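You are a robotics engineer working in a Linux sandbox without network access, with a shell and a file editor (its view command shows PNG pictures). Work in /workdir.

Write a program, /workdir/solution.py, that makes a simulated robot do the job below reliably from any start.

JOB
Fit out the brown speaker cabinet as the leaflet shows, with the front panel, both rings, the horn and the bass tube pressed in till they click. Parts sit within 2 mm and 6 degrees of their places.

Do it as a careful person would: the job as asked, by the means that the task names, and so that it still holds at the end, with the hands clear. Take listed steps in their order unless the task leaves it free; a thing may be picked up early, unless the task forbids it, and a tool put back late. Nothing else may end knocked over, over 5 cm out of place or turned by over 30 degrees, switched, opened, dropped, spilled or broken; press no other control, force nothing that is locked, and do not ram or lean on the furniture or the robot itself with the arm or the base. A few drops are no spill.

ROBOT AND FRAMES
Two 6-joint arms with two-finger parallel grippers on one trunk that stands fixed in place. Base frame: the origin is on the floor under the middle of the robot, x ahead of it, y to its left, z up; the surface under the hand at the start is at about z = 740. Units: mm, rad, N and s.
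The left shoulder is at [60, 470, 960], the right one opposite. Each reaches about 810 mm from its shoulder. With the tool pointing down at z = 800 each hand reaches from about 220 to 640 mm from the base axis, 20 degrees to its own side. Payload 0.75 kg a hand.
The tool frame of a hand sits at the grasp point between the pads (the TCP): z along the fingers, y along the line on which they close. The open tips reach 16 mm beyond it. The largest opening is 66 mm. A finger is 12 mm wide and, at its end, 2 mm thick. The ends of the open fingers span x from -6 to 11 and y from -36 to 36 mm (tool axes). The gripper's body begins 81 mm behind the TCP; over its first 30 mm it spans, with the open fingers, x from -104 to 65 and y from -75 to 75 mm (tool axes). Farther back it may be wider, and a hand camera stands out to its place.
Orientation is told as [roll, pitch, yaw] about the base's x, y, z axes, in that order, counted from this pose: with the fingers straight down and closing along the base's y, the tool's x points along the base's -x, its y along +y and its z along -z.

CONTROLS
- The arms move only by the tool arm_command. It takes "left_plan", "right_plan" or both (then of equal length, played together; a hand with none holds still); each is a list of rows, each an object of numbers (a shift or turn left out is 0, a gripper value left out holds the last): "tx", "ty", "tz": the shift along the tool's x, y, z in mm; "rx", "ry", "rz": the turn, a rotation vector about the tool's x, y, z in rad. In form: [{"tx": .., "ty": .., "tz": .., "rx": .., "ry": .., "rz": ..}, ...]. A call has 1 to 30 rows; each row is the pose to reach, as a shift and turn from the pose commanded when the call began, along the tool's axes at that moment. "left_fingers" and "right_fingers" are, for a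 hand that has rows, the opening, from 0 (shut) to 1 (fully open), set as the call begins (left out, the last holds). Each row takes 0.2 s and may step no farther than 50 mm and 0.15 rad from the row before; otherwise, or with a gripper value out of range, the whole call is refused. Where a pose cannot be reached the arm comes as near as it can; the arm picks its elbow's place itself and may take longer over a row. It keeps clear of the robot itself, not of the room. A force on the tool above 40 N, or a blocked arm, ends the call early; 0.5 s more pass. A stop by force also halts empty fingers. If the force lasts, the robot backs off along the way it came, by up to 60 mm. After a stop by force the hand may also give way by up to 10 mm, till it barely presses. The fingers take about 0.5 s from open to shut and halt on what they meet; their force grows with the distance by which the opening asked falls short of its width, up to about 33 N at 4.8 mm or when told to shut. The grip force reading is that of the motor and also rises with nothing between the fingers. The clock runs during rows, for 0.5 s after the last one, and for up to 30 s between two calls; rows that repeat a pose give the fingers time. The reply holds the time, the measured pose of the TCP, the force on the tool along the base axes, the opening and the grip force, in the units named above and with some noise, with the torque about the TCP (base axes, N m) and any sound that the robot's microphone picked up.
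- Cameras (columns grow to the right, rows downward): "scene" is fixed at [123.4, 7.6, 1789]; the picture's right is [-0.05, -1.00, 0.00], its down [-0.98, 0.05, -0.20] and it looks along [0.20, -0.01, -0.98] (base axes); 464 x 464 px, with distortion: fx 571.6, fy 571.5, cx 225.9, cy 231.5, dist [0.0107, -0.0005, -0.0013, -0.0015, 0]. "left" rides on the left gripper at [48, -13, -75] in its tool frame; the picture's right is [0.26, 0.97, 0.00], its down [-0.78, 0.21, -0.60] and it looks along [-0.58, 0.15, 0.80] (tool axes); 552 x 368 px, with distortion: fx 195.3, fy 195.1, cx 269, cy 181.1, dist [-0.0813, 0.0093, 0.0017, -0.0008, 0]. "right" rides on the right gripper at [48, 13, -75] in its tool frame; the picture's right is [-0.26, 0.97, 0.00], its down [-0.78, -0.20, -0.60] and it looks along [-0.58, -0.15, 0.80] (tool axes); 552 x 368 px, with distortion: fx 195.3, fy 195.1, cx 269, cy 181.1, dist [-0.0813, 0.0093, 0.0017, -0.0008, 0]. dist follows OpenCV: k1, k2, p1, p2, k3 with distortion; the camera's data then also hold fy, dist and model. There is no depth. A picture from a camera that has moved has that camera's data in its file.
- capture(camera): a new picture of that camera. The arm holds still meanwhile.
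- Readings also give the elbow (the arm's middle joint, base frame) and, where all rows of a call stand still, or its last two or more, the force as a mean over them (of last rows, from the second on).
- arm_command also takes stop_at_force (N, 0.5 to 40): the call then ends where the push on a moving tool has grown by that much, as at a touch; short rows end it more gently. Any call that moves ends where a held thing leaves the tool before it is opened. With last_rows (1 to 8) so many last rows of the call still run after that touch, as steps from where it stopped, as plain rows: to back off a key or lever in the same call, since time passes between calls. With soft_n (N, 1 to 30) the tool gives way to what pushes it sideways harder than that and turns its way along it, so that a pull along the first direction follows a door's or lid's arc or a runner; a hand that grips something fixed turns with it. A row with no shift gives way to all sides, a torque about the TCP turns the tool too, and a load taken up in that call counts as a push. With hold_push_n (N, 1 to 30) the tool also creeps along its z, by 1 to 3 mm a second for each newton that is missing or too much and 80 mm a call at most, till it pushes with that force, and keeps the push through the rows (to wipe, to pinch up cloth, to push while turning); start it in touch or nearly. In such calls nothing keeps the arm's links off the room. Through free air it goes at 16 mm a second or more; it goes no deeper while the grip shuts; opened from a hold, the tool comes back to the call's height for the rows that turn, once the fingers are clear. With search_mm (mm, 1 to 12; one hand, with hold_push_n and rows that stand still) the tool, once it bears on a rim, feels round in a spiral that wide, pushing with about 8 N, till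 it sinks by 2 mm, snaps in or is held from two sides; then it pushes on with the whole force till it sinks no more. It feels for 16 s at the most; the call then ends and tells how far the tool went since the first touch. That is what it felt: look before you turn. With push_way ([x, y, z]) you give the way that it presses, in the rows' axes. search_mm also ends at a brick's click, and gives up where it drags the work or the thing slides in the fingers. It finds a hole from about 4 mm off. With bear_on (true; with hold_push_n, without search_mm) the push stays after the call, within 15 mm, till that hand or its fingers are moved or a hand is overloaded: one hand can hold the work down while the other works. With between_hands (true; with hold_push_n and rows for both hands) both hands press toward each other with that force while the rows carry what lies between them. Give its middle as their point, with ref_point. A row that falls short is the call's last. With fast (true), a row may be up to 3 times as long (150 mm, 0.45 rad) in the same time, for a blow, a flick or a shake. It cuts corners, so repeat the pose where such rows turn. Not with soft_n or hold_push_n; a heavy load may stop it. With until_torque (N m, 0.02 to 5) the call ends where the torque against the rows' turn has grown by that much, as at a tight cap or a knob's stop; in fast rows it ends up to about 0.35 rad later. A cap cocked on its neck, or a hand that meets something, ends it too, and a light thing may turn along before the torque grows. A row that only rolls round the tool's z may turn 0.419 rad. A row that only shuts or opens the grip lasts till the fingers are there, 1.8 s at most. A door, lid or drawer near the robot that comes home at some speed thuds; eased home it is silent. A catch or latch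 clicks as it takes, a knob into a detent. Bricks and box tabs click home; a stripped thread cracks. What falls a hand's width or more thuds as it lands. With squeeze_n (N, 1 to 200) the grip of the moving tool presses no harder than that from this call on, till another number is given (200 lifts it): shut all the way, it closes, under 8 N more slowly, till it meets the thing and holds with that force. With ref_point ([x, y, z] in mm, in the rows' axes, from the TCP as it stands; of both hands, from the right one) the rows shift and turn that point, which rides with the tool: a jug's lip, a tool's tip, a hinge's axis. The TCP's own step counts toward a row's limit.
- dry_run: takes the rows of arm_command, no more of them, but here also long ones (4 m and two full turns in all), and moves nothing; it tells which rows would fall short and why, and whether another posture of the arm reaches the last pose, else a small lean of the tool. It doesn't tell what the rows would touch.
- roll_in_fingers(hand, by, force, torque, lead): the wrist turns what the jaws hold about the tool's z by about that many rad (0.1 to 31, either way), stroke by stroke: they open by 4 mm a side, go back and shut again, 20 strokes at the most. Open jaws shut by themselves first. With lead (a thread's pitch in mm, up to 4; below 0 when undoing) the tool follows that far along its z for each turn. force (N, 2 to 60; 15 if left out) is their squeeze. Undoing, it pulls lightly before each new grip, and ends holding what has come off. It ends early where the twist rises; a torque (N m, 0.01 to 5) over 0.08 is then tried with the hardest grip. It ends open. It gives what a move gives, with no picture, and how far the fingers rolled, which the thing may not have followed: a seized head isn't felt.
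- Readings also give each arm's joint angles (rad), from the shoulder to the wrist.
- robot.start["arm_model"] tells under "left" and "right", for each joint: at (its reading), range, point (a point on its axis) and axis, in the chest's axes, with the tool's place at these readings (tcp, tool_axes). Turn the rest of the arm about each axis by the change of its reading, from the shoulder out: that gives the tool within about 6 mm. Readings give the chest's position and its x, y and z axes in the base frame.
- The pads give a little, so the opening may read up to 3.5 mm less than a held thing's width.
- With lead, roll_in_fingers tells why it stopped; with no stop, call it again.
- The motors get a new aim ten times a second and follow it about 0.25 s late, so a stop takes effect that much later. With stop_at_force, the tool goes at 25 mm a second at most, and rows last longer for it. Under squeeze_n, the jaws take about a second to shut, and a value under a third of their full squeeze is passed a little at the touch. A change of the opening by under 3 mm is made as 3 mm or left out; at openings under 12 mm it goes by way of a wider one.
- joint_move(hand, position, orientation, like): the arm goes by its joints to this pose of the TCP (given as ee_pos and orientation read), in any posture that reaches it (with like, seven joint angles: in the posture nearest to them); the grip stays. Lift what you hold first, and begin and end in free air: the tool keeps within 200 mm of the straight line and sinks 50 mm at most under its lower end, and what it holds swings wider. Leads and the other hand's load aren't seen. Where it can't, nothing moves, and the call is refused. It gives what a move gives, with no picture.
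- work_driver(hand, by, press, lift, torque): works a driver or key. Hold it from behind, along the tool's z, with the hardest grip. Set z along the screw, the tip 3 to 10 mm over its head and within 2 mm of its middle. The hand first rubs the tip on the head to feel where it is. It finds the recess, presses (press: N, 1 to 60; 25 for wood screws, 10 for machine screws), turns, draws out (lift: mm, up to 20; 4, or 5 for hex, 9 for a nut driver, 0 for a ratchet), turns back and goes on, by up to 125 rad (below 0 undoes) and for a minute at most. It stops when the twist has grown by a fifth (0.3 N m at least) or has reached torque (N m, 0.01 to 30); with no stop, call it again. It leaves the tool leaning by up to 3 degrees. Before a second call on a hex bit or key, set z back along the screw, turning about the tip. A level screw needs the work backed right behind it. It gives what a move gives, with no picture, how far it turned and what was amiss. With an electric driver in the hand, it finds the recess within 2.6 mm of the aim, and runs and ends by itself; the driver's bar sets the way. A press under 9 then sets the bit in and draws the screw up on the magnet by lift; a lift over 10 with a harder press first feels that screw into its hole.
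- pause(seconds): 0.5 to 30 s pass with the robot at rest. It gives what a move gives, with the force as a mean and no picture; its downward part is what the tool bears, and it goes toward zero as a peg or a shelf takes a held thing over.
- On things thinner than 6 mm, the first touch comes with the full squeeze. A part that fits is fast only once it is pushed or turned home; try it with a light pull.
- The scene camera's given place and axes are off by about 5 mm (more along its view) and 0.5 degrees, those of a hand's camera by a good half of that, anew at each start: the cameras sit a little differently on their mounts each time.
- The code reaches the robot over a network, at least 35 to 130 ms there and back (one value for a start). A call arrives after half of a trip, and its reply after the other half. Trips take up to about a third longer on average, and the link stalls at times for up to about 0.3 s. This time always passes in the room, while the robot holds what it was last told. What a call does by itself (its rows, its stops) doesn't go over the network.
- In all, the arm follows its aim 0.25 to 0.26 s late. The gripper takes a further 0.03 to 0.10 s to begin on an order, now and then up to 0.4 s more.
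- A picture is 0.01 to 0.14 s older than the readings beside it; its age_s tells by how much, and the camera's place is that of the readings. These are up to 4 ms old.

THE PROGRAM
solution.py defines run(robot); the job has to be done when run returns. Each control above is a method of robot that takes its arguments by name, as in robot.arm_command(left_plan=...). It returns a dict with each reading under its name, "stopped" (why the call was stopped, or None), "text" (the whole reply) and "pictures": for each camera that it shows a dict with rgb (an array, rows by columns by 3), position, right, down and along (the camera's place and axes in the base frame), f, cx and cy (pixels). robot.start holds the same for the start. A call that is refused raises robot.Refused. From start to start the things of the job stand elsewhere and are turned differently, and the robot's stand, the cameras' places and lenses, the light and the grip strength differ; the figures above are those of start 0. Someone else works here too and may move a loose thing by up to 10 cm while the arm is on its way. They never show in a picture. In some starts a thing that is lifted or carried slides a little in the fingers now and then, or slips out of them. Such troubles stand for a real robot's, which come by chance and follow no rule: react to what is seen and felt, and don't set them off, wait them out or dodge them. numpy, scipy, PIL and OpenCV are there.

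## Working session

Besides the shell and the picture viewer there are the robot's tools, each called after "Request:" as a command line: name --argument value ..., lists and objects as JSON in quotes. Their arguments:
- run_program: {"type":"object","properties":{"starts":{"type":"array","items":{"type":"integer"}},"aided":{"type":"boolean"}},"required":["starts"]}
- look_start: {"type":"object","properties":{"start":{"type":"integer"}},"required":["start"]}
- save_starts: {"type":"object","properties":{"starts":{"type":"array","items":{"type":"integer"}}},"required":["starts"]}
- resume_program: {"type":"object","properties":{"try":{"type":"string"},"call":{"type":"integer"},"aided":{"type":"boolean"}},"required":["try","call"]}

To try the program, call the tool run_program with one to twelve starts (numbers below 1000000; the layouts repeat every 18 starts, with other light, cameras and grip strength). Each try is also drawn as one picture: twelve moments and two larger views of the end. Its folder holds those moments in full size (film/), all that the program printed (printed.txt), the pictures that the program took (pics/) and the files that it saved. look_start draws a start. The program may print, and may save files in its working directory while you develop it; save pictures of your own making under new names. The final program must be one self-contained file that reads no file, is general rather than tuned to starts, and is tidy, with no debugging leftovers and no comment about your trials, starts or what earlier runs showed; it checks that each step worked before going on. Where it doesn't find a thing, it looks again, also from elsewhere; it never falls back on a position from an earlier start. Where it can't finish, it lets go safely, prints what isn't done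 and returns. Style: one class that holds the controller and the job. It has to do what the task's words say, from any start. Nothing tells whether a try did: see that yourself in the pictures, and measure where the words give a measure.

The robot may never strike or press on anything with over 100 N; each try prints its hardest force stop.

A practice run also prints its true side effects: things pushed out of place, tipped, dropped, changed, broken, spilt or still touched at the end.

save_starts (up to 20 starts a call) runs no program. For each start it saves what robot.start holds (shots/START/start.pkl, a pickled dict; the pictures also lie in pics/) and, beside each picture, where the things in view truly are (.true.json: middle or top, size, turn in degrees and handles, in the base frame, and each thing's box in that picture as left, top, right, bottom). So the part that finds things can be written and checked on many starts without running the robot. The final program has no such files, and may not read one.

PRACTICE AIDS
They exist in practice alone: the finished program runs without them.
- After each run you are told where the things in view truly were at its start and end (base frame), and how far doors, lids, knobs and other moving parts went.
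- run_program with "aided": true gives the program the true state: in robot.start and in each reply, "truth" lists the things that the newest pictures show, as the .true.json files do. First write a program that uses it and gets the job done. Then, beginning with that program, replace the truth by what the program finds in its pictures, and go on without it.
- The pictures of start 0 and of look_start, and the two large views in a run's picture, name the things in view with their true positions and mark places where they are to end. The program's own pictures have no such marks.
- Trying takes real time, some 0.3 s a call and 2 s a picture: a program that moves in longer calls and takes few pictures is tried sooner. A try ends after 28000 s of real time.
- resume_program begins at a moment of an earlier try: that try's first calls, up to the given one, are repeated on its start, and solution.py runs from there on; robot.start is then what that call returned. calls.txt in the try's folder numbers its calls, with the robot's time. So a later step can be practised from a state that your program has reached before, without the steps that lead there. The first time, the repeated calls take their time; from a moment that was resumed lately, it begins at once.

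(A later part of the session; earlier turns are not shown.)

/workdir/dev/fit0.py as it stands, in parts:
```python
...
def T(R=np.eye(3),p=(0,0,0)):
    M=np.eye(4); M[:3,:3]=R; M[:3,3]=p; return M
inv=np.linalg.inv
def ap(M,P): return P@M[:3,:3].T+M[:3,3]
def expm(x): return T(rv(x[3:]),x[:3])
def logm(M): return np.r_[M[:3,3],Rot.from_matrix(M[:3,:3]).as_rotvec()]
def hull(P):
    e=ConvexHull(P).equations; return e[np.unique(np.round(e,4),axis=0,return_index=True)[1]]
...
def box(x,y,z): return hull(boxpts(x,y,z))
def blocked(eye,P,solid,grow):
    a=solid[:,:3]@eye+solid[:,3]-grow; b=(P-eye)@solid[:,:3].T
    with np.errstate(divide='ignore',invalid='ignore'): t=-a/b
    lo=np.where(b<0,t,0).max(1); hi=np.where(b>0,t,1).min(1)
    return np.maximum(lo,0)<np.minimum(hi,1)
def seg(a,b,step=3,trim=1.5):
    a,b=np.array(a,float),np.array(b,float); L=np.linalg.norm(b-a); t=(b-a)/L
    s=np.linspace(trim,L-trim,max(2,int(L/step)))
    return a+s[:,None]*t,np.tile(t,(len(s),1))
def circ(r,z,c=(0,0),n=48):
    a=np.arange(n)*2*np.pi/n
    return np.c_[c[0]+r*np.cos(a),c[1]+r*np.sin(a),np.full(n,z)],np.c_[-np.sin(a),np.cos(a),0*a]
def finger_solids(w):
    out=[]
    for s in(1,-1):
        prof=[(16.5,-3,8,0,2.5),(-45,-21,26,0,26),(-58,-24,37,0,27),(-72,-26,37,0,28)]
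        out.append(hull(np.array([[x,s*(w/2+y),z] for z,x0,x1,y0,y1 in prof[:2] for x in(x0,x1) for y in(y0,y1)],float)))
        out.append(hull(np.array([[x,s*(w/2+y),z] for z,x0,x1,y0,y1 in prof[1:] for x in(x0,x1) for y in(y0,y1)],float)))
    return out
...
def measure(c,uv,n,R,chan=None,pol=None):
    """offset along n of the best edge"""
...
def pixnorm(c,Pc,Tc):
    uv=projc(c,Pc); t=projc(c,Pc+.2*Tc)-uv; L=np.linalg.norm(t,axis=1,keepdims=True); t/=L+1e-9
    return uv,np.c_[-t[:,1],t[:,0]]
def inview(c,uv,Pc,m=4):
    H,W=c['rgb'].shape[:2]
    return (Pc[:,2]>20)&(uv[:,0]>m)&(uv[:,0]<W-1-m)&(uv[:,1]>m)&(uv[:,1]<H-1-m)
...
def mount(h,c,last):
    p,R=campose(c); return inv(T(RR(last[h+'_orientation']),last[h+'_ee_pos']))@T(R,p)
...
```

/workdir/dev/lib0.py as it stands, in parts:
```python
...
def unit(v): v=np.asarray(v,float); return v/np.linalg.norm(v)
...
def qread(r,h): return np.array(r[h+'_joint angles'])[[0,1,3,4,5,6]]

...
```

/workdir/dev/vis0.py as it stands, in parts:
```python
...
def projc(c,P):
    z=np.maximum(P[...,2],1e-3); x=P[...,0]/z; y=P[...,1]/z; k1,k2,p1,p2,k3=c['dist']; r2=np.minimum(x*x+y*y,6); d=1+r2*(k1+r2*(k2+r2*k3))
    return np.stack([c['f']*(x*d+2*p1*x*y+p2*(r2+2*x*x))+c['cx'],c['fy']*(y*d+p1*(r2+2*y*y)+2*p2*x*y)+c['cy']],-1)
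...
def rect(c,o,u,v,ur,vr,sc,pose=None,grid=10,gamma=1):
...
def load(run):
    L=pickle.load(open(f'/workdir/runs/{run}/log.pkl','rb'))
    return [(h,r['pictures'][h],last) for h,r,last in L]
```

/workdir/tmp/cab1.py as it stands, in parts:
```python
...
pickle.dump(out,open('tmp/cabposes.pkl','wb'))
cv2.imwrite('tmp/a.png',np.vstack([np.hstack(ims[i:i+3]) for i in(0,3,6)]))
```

```bash
cd /workdir; cat > tmp/s2.py <<'E'
import sys; sys.path.insert(0,'/workdir/dev')
from sfm import *
from scipy.optimize import least_squares
L=[x for x in load('006_start10') if x[0]!='scene']
L=L[10:46]+L[57:]
P,X,cnt=pickle.load(open('tmp/sfm10.pkl','rb'))
Q=[];MT={};DIR=[]
for h,c,last in L:
    Q.append(ik(h,np.array(last[h+'_ee_pos']),RR(last[h+'_orientation']))); MT.setdefault(h,[]).append(mount(h,c,last))
print(np.abs(np.array([q-qread(l[2],l[0]) for q,l in zip(Q,L)])).max(0))
for h in MT:
    print(np.std([logm(inv(MT[h][0])@m) for m in MT[h]],0)); MT[h]=MT[h][0]@expm(np.mean([logm(inv(MT[h][0])@m) for m in MT[h]],0))
DIR=[np.sign(Q[i]-Q[i-1]) for i in range(len(Q))]
def grav(h,q):
    p,R,J=fk(h,q); s=q[1]; e=q[1]+q[2]
    ru=300*np.sin(s)+59.55*np.cos(s); rf=300*np.sin(e); a=Rz(q[0]*(1 if h=='right' else -1))[:,0]; rt=R[:,2]@a*80
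    g=np.cross(R[:,2]*80,[0,0,-1])
    return np.array([0,(2.6*ru+1.6*rf+rt)/1000,(1.6*rf+rt)/1000,g@J[3:,3]/100,g@J[3:,4]/100,0])
def model(x,use,i):
    h=L[i][0]; k=7+(h=='left')*30; y=x[k:k+30]; q=Q[i]
    dq=y[:6]+use[0]*y[12:18]*grav(h,q)+use[1]*y[18:24]*DIR[i]+use[2]*y[24:30]*(q-np.mean(Q,0))
    p,R,J=fk(h,q+dq); return T(R,p)@expm(y[6:12])@MT[h]
def world(x,p):
    M=p.copy(); c=np.array([421,-96,771.]); M[:3,3]=(M[:3,3]-c)*(1+x[6]); M=expm(x[:6])@M; M[:3,3]+=c; return M
def res(x,use):
    r=np.array([logm(inv(model(x,use,i))@world(x,P[i])) for i in range(len(L))])*[1,1,1,200,200,200]
    pr=np.r_[[5]*3,[.02]*3,.03,np.tile(np.r_[[.05]*6,[3]*3,[.005]*3,[.05]*6,[.02]*6,[.05]*6],2)]
    return np.r_[(r*np.minimum(1,cnt/60)[:,None]).ravel()/.5,x/pr]
for use in((0,0,0),(1,0,0),(1,1,0),(1,1,1)):
    r=least_squares(res,np.zeros(67),args=(use,),loss='soft_l1',f_scale=2); e=r.fun[:6*len(L)].reshape(-1,6)*.5
    print(use,'rms',e[:36].std(0),e[36:].std(0)); print(' world',r.x[:7])
    for k in(7,37):
        y=r.x[k:k+30].reshape(5,6); print('  off',np.degrees(y[0]).round(2),'mount',y[1,:3].round(1),np.degrees(y[1,3:]).round(2),'\n  sag',np.degrees(y[2]).round(2),'lash',np.degrees(y[3]).round(2),'gain',y[4])
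    if use==(1,0,0): pickle.dump([world(r.x,p) for p in P],open('tmp/poses10.pkl','wb'))
E
time python3 tmp/s2.py
```

```text
[0.001 0.002 0.003 0.003 0.003 0.003]
[0.244 0.295 0.253 0.001 0.001 0.001]
[0.338 0.205 0.194 0.001 0.001 0.001]
(0, 0, 0) rms [0.362 0.548 0.205 0.392 0.3   0.285] [0.391 0.613 0.23  0.37  0.292 0.174]
 world [-2.461 -7.719  5.947 -0.021 -0.012 -0.007 -0.025]
  off [ 0.67  0.3  -0.27 -3.25  1.11  3.32] mount [ 2.   1.9 -2.9] [-0.02  0.23  0.03] 
  sag [ 0.  0.  0. -0. -0.  0.] lash [-0. -0.  0. -0.  0. -0.] gain [-0. -0. -0.  0. -0.  0.]
  off [ 1.34  0.29 -0.68 -1.66 -1.1  -2.51] mount [-4.3 -0.8  4.3] [-0.18  0.1   0.02] 
  sag [0. 0. 0. 0. 0. 0.] lash [0. 0. 0. 0. 0. 0.] gain [0. 0. 0. 0. 0. 0.]
(1, 0, 0) rms [0.359 0.54  0.207 0.399 0.312 0.272] [0.39  0.578 0.214 0.36  0.276 0.166]
 world [-2.199 -7.846  5.426 -0.022 -0.012 -0.007 -0.025]
  off [ 0.65  0.47 -0.08 -3.27  1.06  3.32] mount [ 1.9  1.9 -3. ] [-0.03  0.23  0.03] 
  sag [ 0.   -0.1  -0.41 -0.04 -0.24  0.  ] lash [ 0.  0. -0. -0.  0. -0.] gain [-0. -0. -0. -0.  0. -0.]
  off [ 1.32  0.79 -1.08 -1.66 -1.14 -2.53] mount [-4.4 -0.8  4.4] [-0.18  0.09  0.02] 
  sag [ 0.   -0.38  0.8   0.02 -0.15  0.  ] lash [0. 0. 0. 0. 0. 0.] gain [0. 0. 0. 0. 0. 0.]
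(1, 1, 0) rms [0.359 0.536 0.205 0.402 0.305 0.278] [0.354 0.557 0.221 0.357 0.292 0.17 ]
 world [-2.048 -7.938  5.188 -0.022 -0.012 -0.007 -0.025]
  off [ 0.63  0.51 -0.04 -3.27  1.02  3.33] mount [ 1.9  1.8 -3. ] [-0.02  0.23  0.03] 
  sag [-0.   -0.12 -0.49 -0.04 -0.2  -0.  ] lash [-0.   -0.    0.    0.01  0.02  0.03] gain [ 0.  0. -0.  0. -0.  0.]
  off [ 1.32  0.97 -1.12 -1.66 -1.11 -2.54] mount [-4.4 -0.7  4.6] [-0.17  0.09  0.02] 
  sag [ 0.   -0.52  0.79  0.02 -0.21 -0.  ] lash [-0.    0.03  0.05 -0.01  0.03 -0.01] gain [0. 0. 0. 0. 0. 0.]
(1, 1, 1) rms [0.353 0.528 0.216 0.394 0.296 0.273] [0.362 0.464 0.259 0.359 0.307 0.178]
 world [-2.145 -7.812  4.773 -0.022 -0.011 -0.007 -0.028]
  off [ 0.64  0.83 -0.05 -3.27  0.95  3.32] mount [ 1.7  1.8 -2.7] [-0.02  0.23  0.03] 
  sag [ 0.   -0.35 -0.44 -0.04  0.3  -0.  ] lash [-0.   -0.   -0.    0.    0.01 -0.  ] gain [-0.001  0.001 -0.     0.     0.005  0.001]
  off [ 1.38 -0.08 -0.9  -1.65 -1.38 -2.54] mount [-4.3 -0.7  3.1] [-0.17  0.09  0.02] 
  sag [-0.    0.82 -0.13  0.61  0.26  0.  ] lash [-0.    0.04  0.05  0.    0.01  0.  ] gain [-0.009 -0.02  -0.004  0.006  0.002 -0.001]
real	1m32.021s
user	1m36.701s
sys	0m0.221s
```

```bash
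cd /workdir; cat > tmp/c2.py <<'E'
import sys; sys.path.insert(0,'/workdir/dev')
from sfm import *
from scipy.optimize import least_squares
L=[x for x in load('006_start10') if x[0]!='scene']
L=L[10:46]+L[57:]
Ps=pickle.load(open('tmp/poses10.pkl','rb'))
CAB=T(Rz(np.radians(8)),[421,-96,740])
def edges(d):
    a,b,H,ai,bi=d; E=[]
    for s in(1,-1):
        E+=[seg((-a,s*b,H),(a,s*b,H),3),seg((s*a,-b,H),(s*a,b,H),3),seg((-a,s*b,0),(a,s*b,0),3),seg((s*a,-b,0),(s*a,b,0),3)]
        E+=[seg((s*a,k*b,0),(s*a,k*b,H),3) for k in(1,-1)]
    return E
def pts(d):
    E=edges([116,38,62,108,30]); P=np.vstack([e[0] for e in E]); return P*[d[0]/116,d[1]/38,d[2]/62],np.vstack([e[1] for e in E])
S=box((-116,116),(-38,38),(0,62)); x=np.r_[np.zeros(6),116,38,62]
for Rr in(6,4,2,1.5):
    obs=[]; P,Tn=pts(x[6:])
    for (h,c,last),Pw in zip(L,Ps):
        M=inv(Pw)@CAB@expm(x[:6]); mt=mount(h,c,last); eye=inv(M)[:3,3]; Pc=ap(M,P); uv,n=pixnorm(c,Pc,Tn@M[:3,:3].T)
        ok=inview(c,uv,Pc)&~blocked(eye,eye+(P-eye)*3,S,-1.5)
        for fs in finger_solids(last[h+'_width']): ok&=~blocked(mt[:3,3],ap(mt,Pc),fs,4)
        d,g=measure(c,uv[ok],n[ok],Rr); k=np.where(ok)[0][g>5]; obs.append((k,uv[k]+n[k]*d[g>5,None],n[k]))
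    def res(x):
        P=ap(CAB@expm(x[:6]),pts(x[6:])[0])
        return np.concatenate([((projc(L[0][1],ap(inv(Pw),P[k]))-u)*n).sum(1) for Pw,(k,u,n) in zip(Ps,obs)])
    r=least_squares(res,x,loss='cauchy',f_scale=Rr/5,x_scale=[1,1,1,.01,.01,.01,1,1,1]); x=r.x; print(x,np.median(np.abs(r.fun)))
C=CAB@expm(x[:6]); sc=232/2/x[6]
out=[]
for p in Ps:
    M=inv(C)@p; M[:3,3]*=sc; out.append(M)
pickle.dump(out,open('tmp/cabposes10.pkl','wb'))
for i,M in enumerate(out): print(i,M[:3,3].round(0),end='; ')
E
time python3 tmp/c2.py
```

```text
[ -1.573  -3.921   0.759  -0.      0.001  -0.008 115.947  37.783  61.627] 0.3282883536904298
[ -1.758  -4.012   1.33    0.003   0.001  -0.007 115.829  38.015  60.999] 0.19033596959433033
[ -1.763  -4.028   1.247   0.003   0.001  -0.007 115.8    37.992  61.075] 0.16652535779074368
[ -1.764  -4.028   1.22    0.003   0.001  -0.007 115.794  37.981  61.105] 0.16336381683097242
0 [-49. -12. 174.]; 1 [-43. -64. 237.]; 2 [-86.  29. 161.]; 3 [-103.  -24.  210.]; 4 [ -6. -65. 206.]; 5 [-101.   -8.  241.]; 6 [-93.  95. 222.]; 7 [-132.   49.  186.]; 8 [-60. -78. 189.]; 9 [ 55. -64. 217.]; 10 [-83. -51. 246.]; 11 [ -17. -135.  199.]; 12 [  6. -22. 252.]; 13 [ -55. -118.  182.]; 14 [ 18.  27. 188.]; 15 [-40. -15. 201.]; 16 [-16. -65. 201.]; 17 [ 35. -51. 236.]; 18 [-153.  -59.  183.]; 19 [-109.   95.  199.]; 20 [-56. -85. 188.]; 21 [-68. -71. 250.]; 22 [-56. -21. 234.]; 23 [-100.  -51.  208.]; 24 [ -7. -69. 194.]; 25 [  8. -46. 189.]; 26 [-151.   83.  193.]; 27 [ -6. -25. 228.]; 28 [-104.   46.  214.]; 29 [ 11. -35. 224.]; 30 [-141.  -93.  182.]; 31 [  24. -104.  196.]; 32 [ 14. -85. 196.]; 33 [-55.  35. 191.]; 34 [ -48. -112.  192.]; 35 [ 43. -73. 227.]; 36 [-58. 104. 160.]; 37 [-104.   83.  204.]; 38 [-143.   35.  182.]; 39 [-123.  101.  172.]; 40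 [-110.   61.  178.]; 41 [-169.   60.  191.]; 42 [  3. 123. 217.]; 43 [-46.  85. 162.]; 44 [-116.   96.  167.]; 45 [-71. 166. 173.]; 46 [-91.  84. 191.]; 47 [-63.  99. 208.]; 48 [-30. 107. 207.]; 49 [ -4. 150. 171.]; 
real	0m2.806s
user	0m3.119s
sys	0m0.285s
```

```bash
cd /workdir; cat > tmp/c3.py <<'E'
import sys; sys.path.insert(0,'/workdir/dev')
from sfm import *
L=[x for x in load('006_start10') if x[0]!='scene']
L=L[10:46]+L[57:]
Ps=pickle.load(open('tmp/cabposes10.pkl','rb'))
X,Y,Z=np.eye(3)
def R(i,o,u,v,ur,vr,sc=6.5,grid=10): 
    im=rect(L[i][1],np.array(o,float),u,v,ur,vr,sc,(Ps[i][:3,3],Ps[i][:3,:3]),gamma=.75,grid=grid); cv2.putText(im,str(i),(30,40),0,.8,(255,0,0),2); return im
if __name__=='__main__':
    ims=[R(12,(0,0,61),X,-Y,(-125,125),(-45,45)),R(12,(0,0,6),X,-Y,(-125,125),(-38,38)),R(11,(0,30,0),X,-Z,(-125,125),(-68,0))]
    cv2.imwrite('tmp/a.png',np.vstack(ims))
E
python3 tmp/c3.py
```

```text
(no output)
```

View /workdir/tmp/a.png

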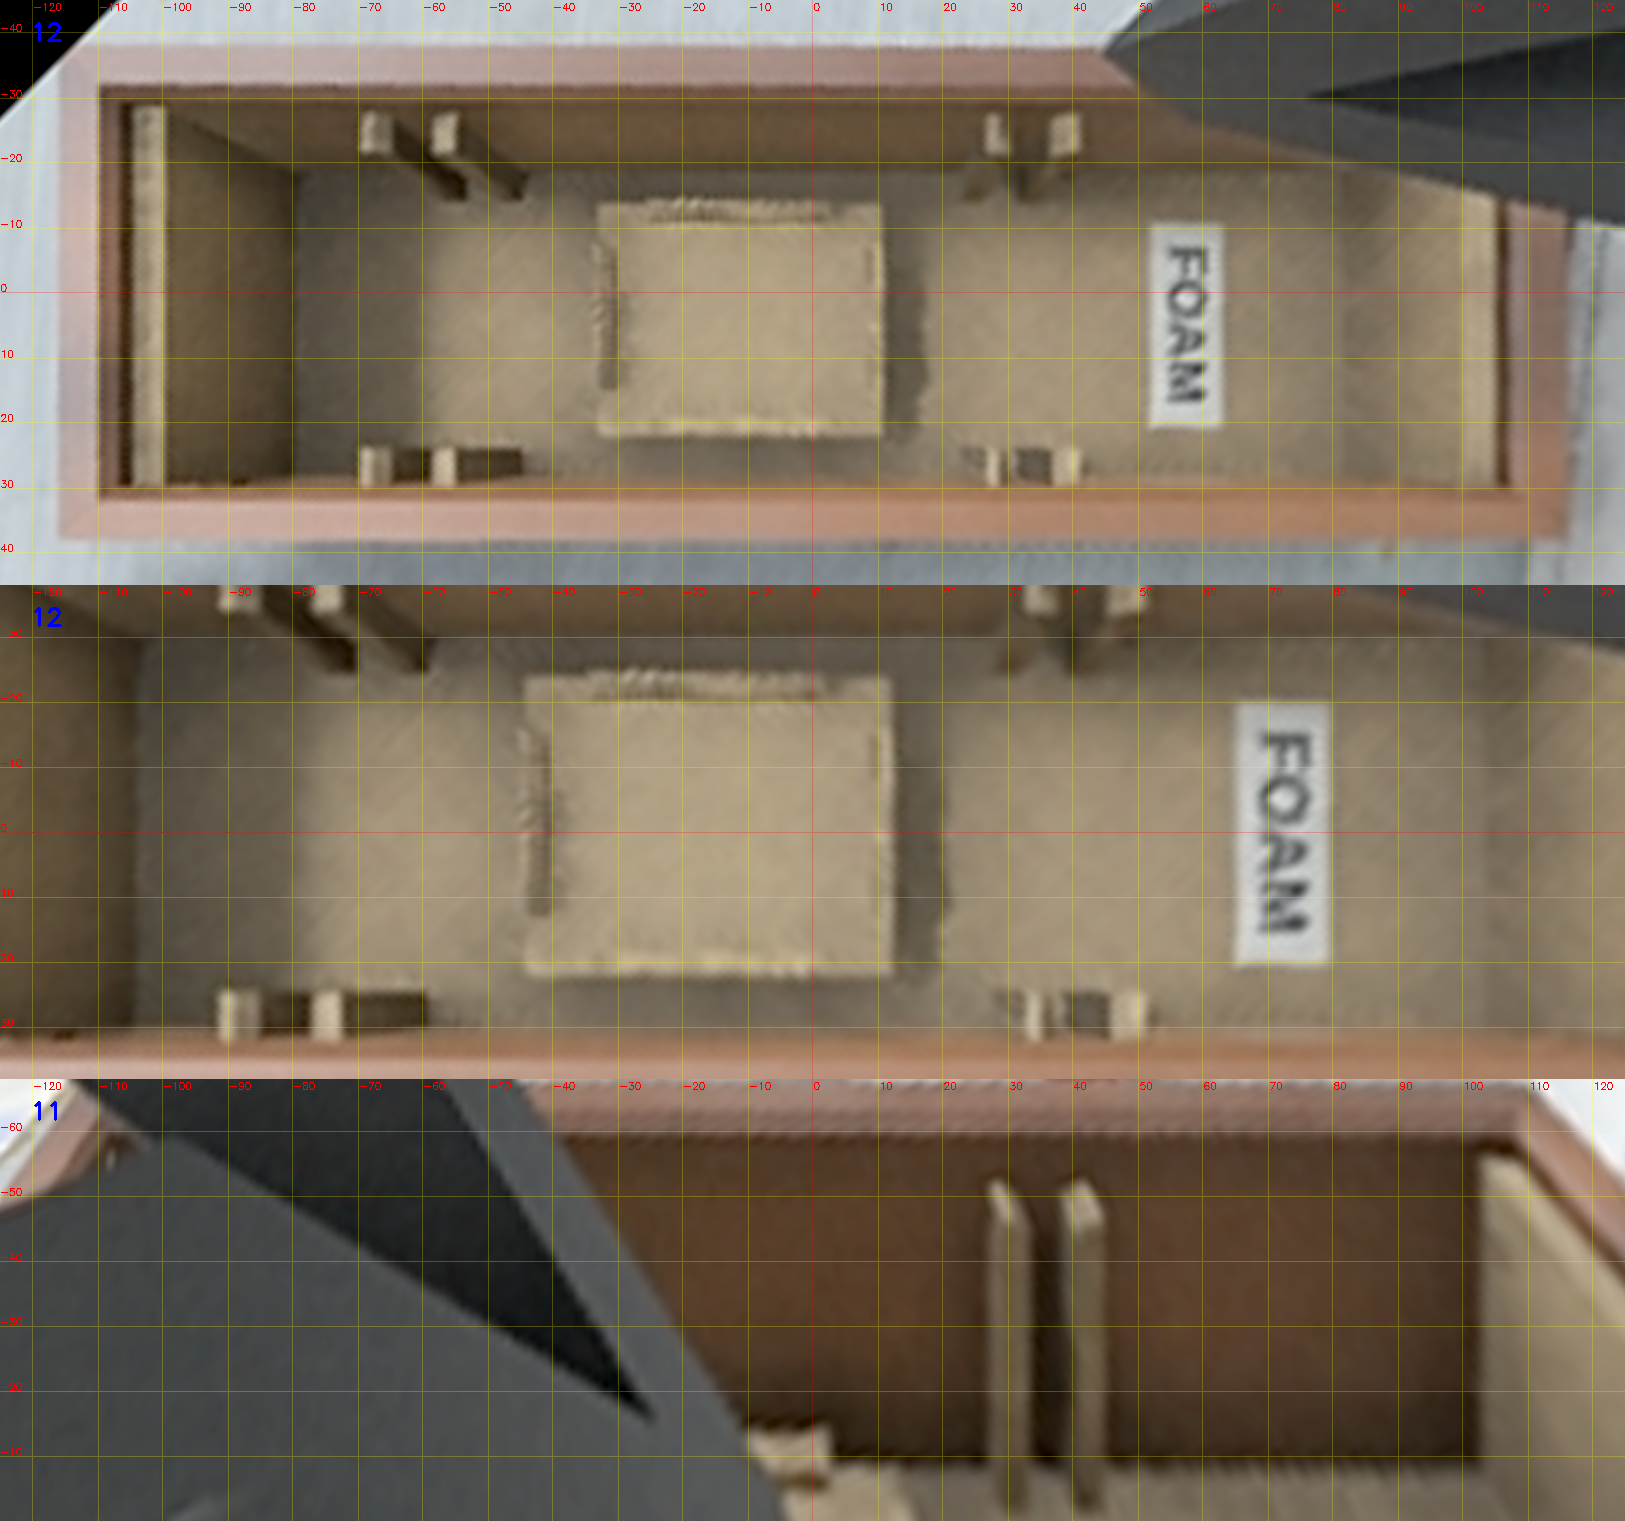

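```bash
cd /workdir; cat > dev/pfit.py <<'E'
from sfm import *
from scipy.optimize import least_squares
def cyl(r0,z0,r1,z1,c=(0,0),n=20):
    return hull(np.vstack([circ(r0,z0,c,n)[0],circ(r1,z1,c,n)[0]]))
def sil(r0,z0,r1,z1,eye,c=(0,0),n=6):
    """the two contour lines of a cone as seen from eye"""
    e=eye[:2]-c; D=np.hypot(*e); re=r0+(r1-r0)*(eye[2]-z0)/(z1-z0); a=np.arccos(np.clip(re/D,-1,1)); out=[]
    for s in(1,-1):
        t=np.arctan2(e[1],e[0])+s*a; u=np.array([np.cos(t),np.sin(t)]); A=np.r_[c+r0*u,z0];B=np.r_[c+r1*u,z1]
        out.append((A+np.linspace(.2,.8,n)[:,None]*(B-A),np.tile(unit(B-A),(n,1))))
    return out
def sg(a,b,n=8):
    a,b=np.array(a,float),np.array(b,float); return a+np.linspace(.1,.9,n)[:,None]*(b-a),np.tile(unit(b-a),(n,1))
def pfit(views,model,par,fixed=(),poses=None,Rs=(3,2,1.5,1.2),minsep=2.2,gmin=4,occ=(),pw=None,free_pose=False,verbose=True):
    """views: (h,c,last,camera pose in the object's frame); model(par,eye)->({name:[(P,T)..]},solids)"""
    names=[k for k in par if k not in fixed]; par=dict(par); x0=np.array([par[k] for k in names],float)
    def flat(par,eye):
        E,S=model(par,eye); P=[];Tn=[];nm=[];ids=[]
        for k,v in E.items():
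            for p,t in v: P.append(p);Tn.append(t);nm+=[k]*len(p);ids+=[len(P)]*len(p)
        return np.vstack(P),np.vstack(Tn),np.array(nm),np.array(ids),S
    def pose(par): return expm(np.array([par.get(k,0) for k in('X','Y','Z','RX','RY','RZ')],float)*[1,1,1,.01745,.01745,.01745])
    for Rr in Rs:
        A=[];b=[];N=[];dots=[]
        for h,c,last,Pw in views:
            M=inv(Pw)@pose(par); eye=inv(M)[:3,3]; P,Tn,nm,ids,S=flat(par,eye); S=S() ; mt=mount(h,c,last)
            Pc=ap(M,P); uv,n=pixnorm(c,Pc,Tn@M[:3,:3].T); ok=inview(c,uv,Pc)
            for s in S: ok&=~blocked(eye,P,s,-.35)
            for s in occ: ok&=~blocked(Pw[:3,3],ap(pose(par),P),s,1.5)
            for fs in finger_solids(last[h+'_width']): ok&=~blocked(mt[:3,3],ap(mt,Pc),fs,4)
            k=np.where(ok)[0]
            if len(k)<3: dots.append(np.zeros((0,2))); continue
            D=uv[k][:,None]-uv[k][None]; dn=np.abs((D*n[k][None]).sum(2)); near=(np.linalg.norm(D,axis=2)<5)&(dn<minsep)&(ids[k][:,None]!=ids[k][None])&(np.abs(n[k]@n[k].T)>.8)
            k=k[~near.any(1)]
            if len(k)<1: dots.append(np.zeros((0,2))); continue
            d,g=measure(c,uv[k],n[k],Rr); dots.append(uv[k]); d=d[g>gmin]; k=k[g>gmin]; J=[]
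            for q in names:
                p2=dict(par); p2[q]+=.02; M2=inv(Pw)@pose(p2)
                J.append(((projc(c,ap(M2,flat(p2,eye)[0][k]))-uv[k])*n[k]).sum(1)/.02)
            A.append(np.array(J).T);b.append(d);N.append(nm[k])
        A=np.vstack(A);b=np.concatenate(b);N=np.concatenate(N);x=np.zeros(len(names)); cur=np.array([par[k] for k in names])
        for it in range(10):
            r=b-A@x; w=1/(1+(r/(Rr*.3))**2)**2; Hh=A.T@(w[:,None]*A)+.05*np.eye(len(x)); x=np.linalg.solve(Hh,A.T@(w*b)+.05*(x0-cur))
        for q,d in zip(names,x): par[q]+=d
    sd=np.sqrt(np.diag(inv(Hh)))*.5
    if verbose:
        print(', '.join(f'{q}={par[q]:.2f}±{s:.2f}' for q,s in zip(names,sd)))
        print('  '+'; '.join(f'{k} n{(N==k).sum()} m{np.median(np.abs(r[N==k])):.2f}' for k in np.unique(N)))
    return par,dots,pose(par)
def zoom(c,dots,size=520,pad=12):
    lo=dots.min(0)-pad;hi=dots.max(0)+pad;sc=size/max(hi-lo); M=np.array([[sc,0,-lo[0]*sc],[0,sc,-lo[1]*sc]])
    im=cv2.warpAffine((255*(c['rgb'][:,:,::-1]/255.)**.65).astype(np.uint8),M,(size,size),flags=cv2.INTER_CUBIC)
    for u in dots: cv2.circle(im,tuple(np.round((u-lo)*sc*16).astype(int)),14,(0,255,0),-1,cv2.LINE_AA,4)
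    return im
def sheet(ims,cols,f='/workdir/tmp/a.png'):
    ims=list(ims)
    while len(ims)%cols: ims.append(np.zeros_like(ims[0]))
    cv2.imwrite(f,np.vstack([np.hstack(ims[i:i+cols]) for i in range(0,len(ims),cols)]))
E
cat > tmp/c4.py <<'E'
import sys; sys.path.insert(0,'/workdir/dev')
from pfit import *
L=[x for x in load('006_start10') if x[0]!='scene']
L=L[10:46]+L[57:]
Ps=pickle.load(open('tmp/cabposes10.pkl','rb'))
V=[l+(p,) for l,p in zip(L,Ps)]
def rectg(x0,x1,y0,y1,z,n=(40,14)): return [sg((x0,y,z),(x1,y,z),n[0]) for y in(y0,y1)]+[sg((x,y0,z),(x,y1,z),n[1]) for x in(x0,x1)]
def model(p,eye):
    g=type('P',(),p); E={}
    E['top']=rectg(-g.a,g.a,-g.b,g.b,g.H); E['foot']=rectg(-g.a,g.a,-g.b,g.b,g.z0)
    E['vert']=[sg((s*g.a,k*g.b,0),(s*g.a,k*g.b,62),12) for s in(1,-1) for k in(1,-1)]
    E['rim']=rectg(-g.a1,g.a1,-g.b1,g.b1,g.H1); E['cham']=rectg(-g.a2,g.a2,-g.b2,g.b2,g.H2)
    E['floor']=rectg(-g.ac,g.ac,-g.b2,g.b2,g.zf)
    E['label']=rectg(g.l0,g.l1,-g.lw,g.lw,g.zl,(4,12))
    E['cleat']=[sg((s*g.ac,-30,g.zc),(s*g.ac,30,g.zc),14) for s in(1,-1)]
    E['cleatb']=[sg((s*g.a2,-30,g.zcb),(s*g.a2,30,g.zcb),14) for s in(1,-1)]
    E['cleatv']=[sg((s*g.ac,k*g.b2,8),(s*g.ac,k*g.b2,52),10) for s in(1,-1) for k in(1,-1)]
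    E['plate']=rectg(g.p0,g.p1,-g.pw,g.pw,g.pz,(14,12))
    E['ribo']=[sg((u+s*g.ro,k*g.ry,10),(u+s*g.ro,k*g.ry,48),10) for u in(g.u1,g.u2) for s in(1,-1) for k in(1,-1)]
    E['ribi']=[sg((u+s*g.ri,k*g.ry,10),(u+s*g.ri,k*g.ry,48),10) for u in(g.u1,g.u2) for s in(1,-1) for k in(1,-1)]
    E['ribw']=[sg((u+s*g.ro,k*g.b2,10),(u+s*g.ro,k*g.b2,48),10) for u in(g.u1,g.u2) for s in(1,-1) for k in(1,-1)]
    E['ribt']=[sg((u+s*g.ro,k*24,g.rz),(u+s*g.ro,k*30,g.rz),3) for u in(g.u1,g.u2) for s in(1,-1) for k in(1,-1)]
    def S():
        o=[box((-g.a,g.a),(-g.b,g.b),(0,g.zf))]
        for s in(1,-1):
            o.append(hull(np.array([[x,s*y,z] for x in(-g.a,g.a) for y,z in((g.b,0),(g.b,g.H),(g.b1,g.H),(g.b2,g.H2),(g.b2,0))])))
            o.append(hull(np.array([[s*x,y,z] for y in(-g.b,g.b) for x,z in((g.a,0),(g.a,g.H),(g.a1,g.H),(g.a2,g.H2),(g.a2,0))])))
            o.append(box((s*g.ac,s*g.a),(-31,31),(0,g.zc)))
            o+=[box((u+k*g.ri,u+k*g.ro),(s*g.ry,s*31),(0,g.rz)) for u in(g.u1,g.u2) for k in(1,-1)]
        return o+[box((g.p0,g.p1),(-g.pw,g.pw),(0,g.pz))]
    return E,S
par=dict(X=0,Y=0,Z=0,RX=0,RY=0,RZ=0,a=116,b=38,H=61.5,z0=0,a1=110,b1=32,H1=61.5,a2=108,b2=30,H2=59.5,ac=103,zf=7.5,l0=64,l1=78,lw=20,zl=8,zc=55,zcb=55,p0=-43,p1=11.5,pw=22.5,pz=9.5,u1=-66,u2=34,ro=7.5,ri=3.5,ry=24.5,rz=52)
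par,dots,_=pfit(V,model,par,fixed=('z0',),Rs=(2.5,2,1.5,1.2),minsep=1.8)
sheet([zoom(V[i][1],dots[i],800) for i in(4,13,36,2)],2)
E
time python3 tmp/c4.py
```

```text
X=-0.02±0.01, Y=0.01±0.01, Z=0.05±0.06, RX=-0.06±0.01, RY=0.01±0.01, RZ=-0.03±0.01, a=115.96±0.02, b=38.05±0.01, H=61.19±0.07, a1=109.89±0.03, b1=31.98±0.01, H1=61.28±0.07, a2=107.82±0.03, b2=29.87±0.01, H2=59.25±0.07, ac=102.90±0.02, zf=7.50±0.07, l0=64.73±0.06, l1=78.93±0.06, lw=20.00±0.05, zl=7.75±0.11, zc=54.98±0.08, zcb=55.29±0.08, p0=-42.58±0.04, p1=12.87±0.06, pw=22.57±0.04, pz=9.36±0.10, u1=-65.94±0.02, u2=34.87±0.02, ro=7.56±0.02, ri=3.40±0.02, ry=23.87±0.02, rz=51.51±0.08
  cham n2762 m0.14; cleat n726 m0.19; cleatb n495 m0.11; cleatv n538 m0.16; floor n1987 m0.15; foot n1388 m0.17; label n1087 m0.10; plate n1408 m0.37; ribi n1585 m0.18; ribo n1211 m0.20; ribt n627 m0.26; ribw n567 m0.14; rim n2825 m0.19; top n3790 m0.18; vert n554 m0.20
real	0m16.552s
user	0m27.827s
sys	0m0.362s
```

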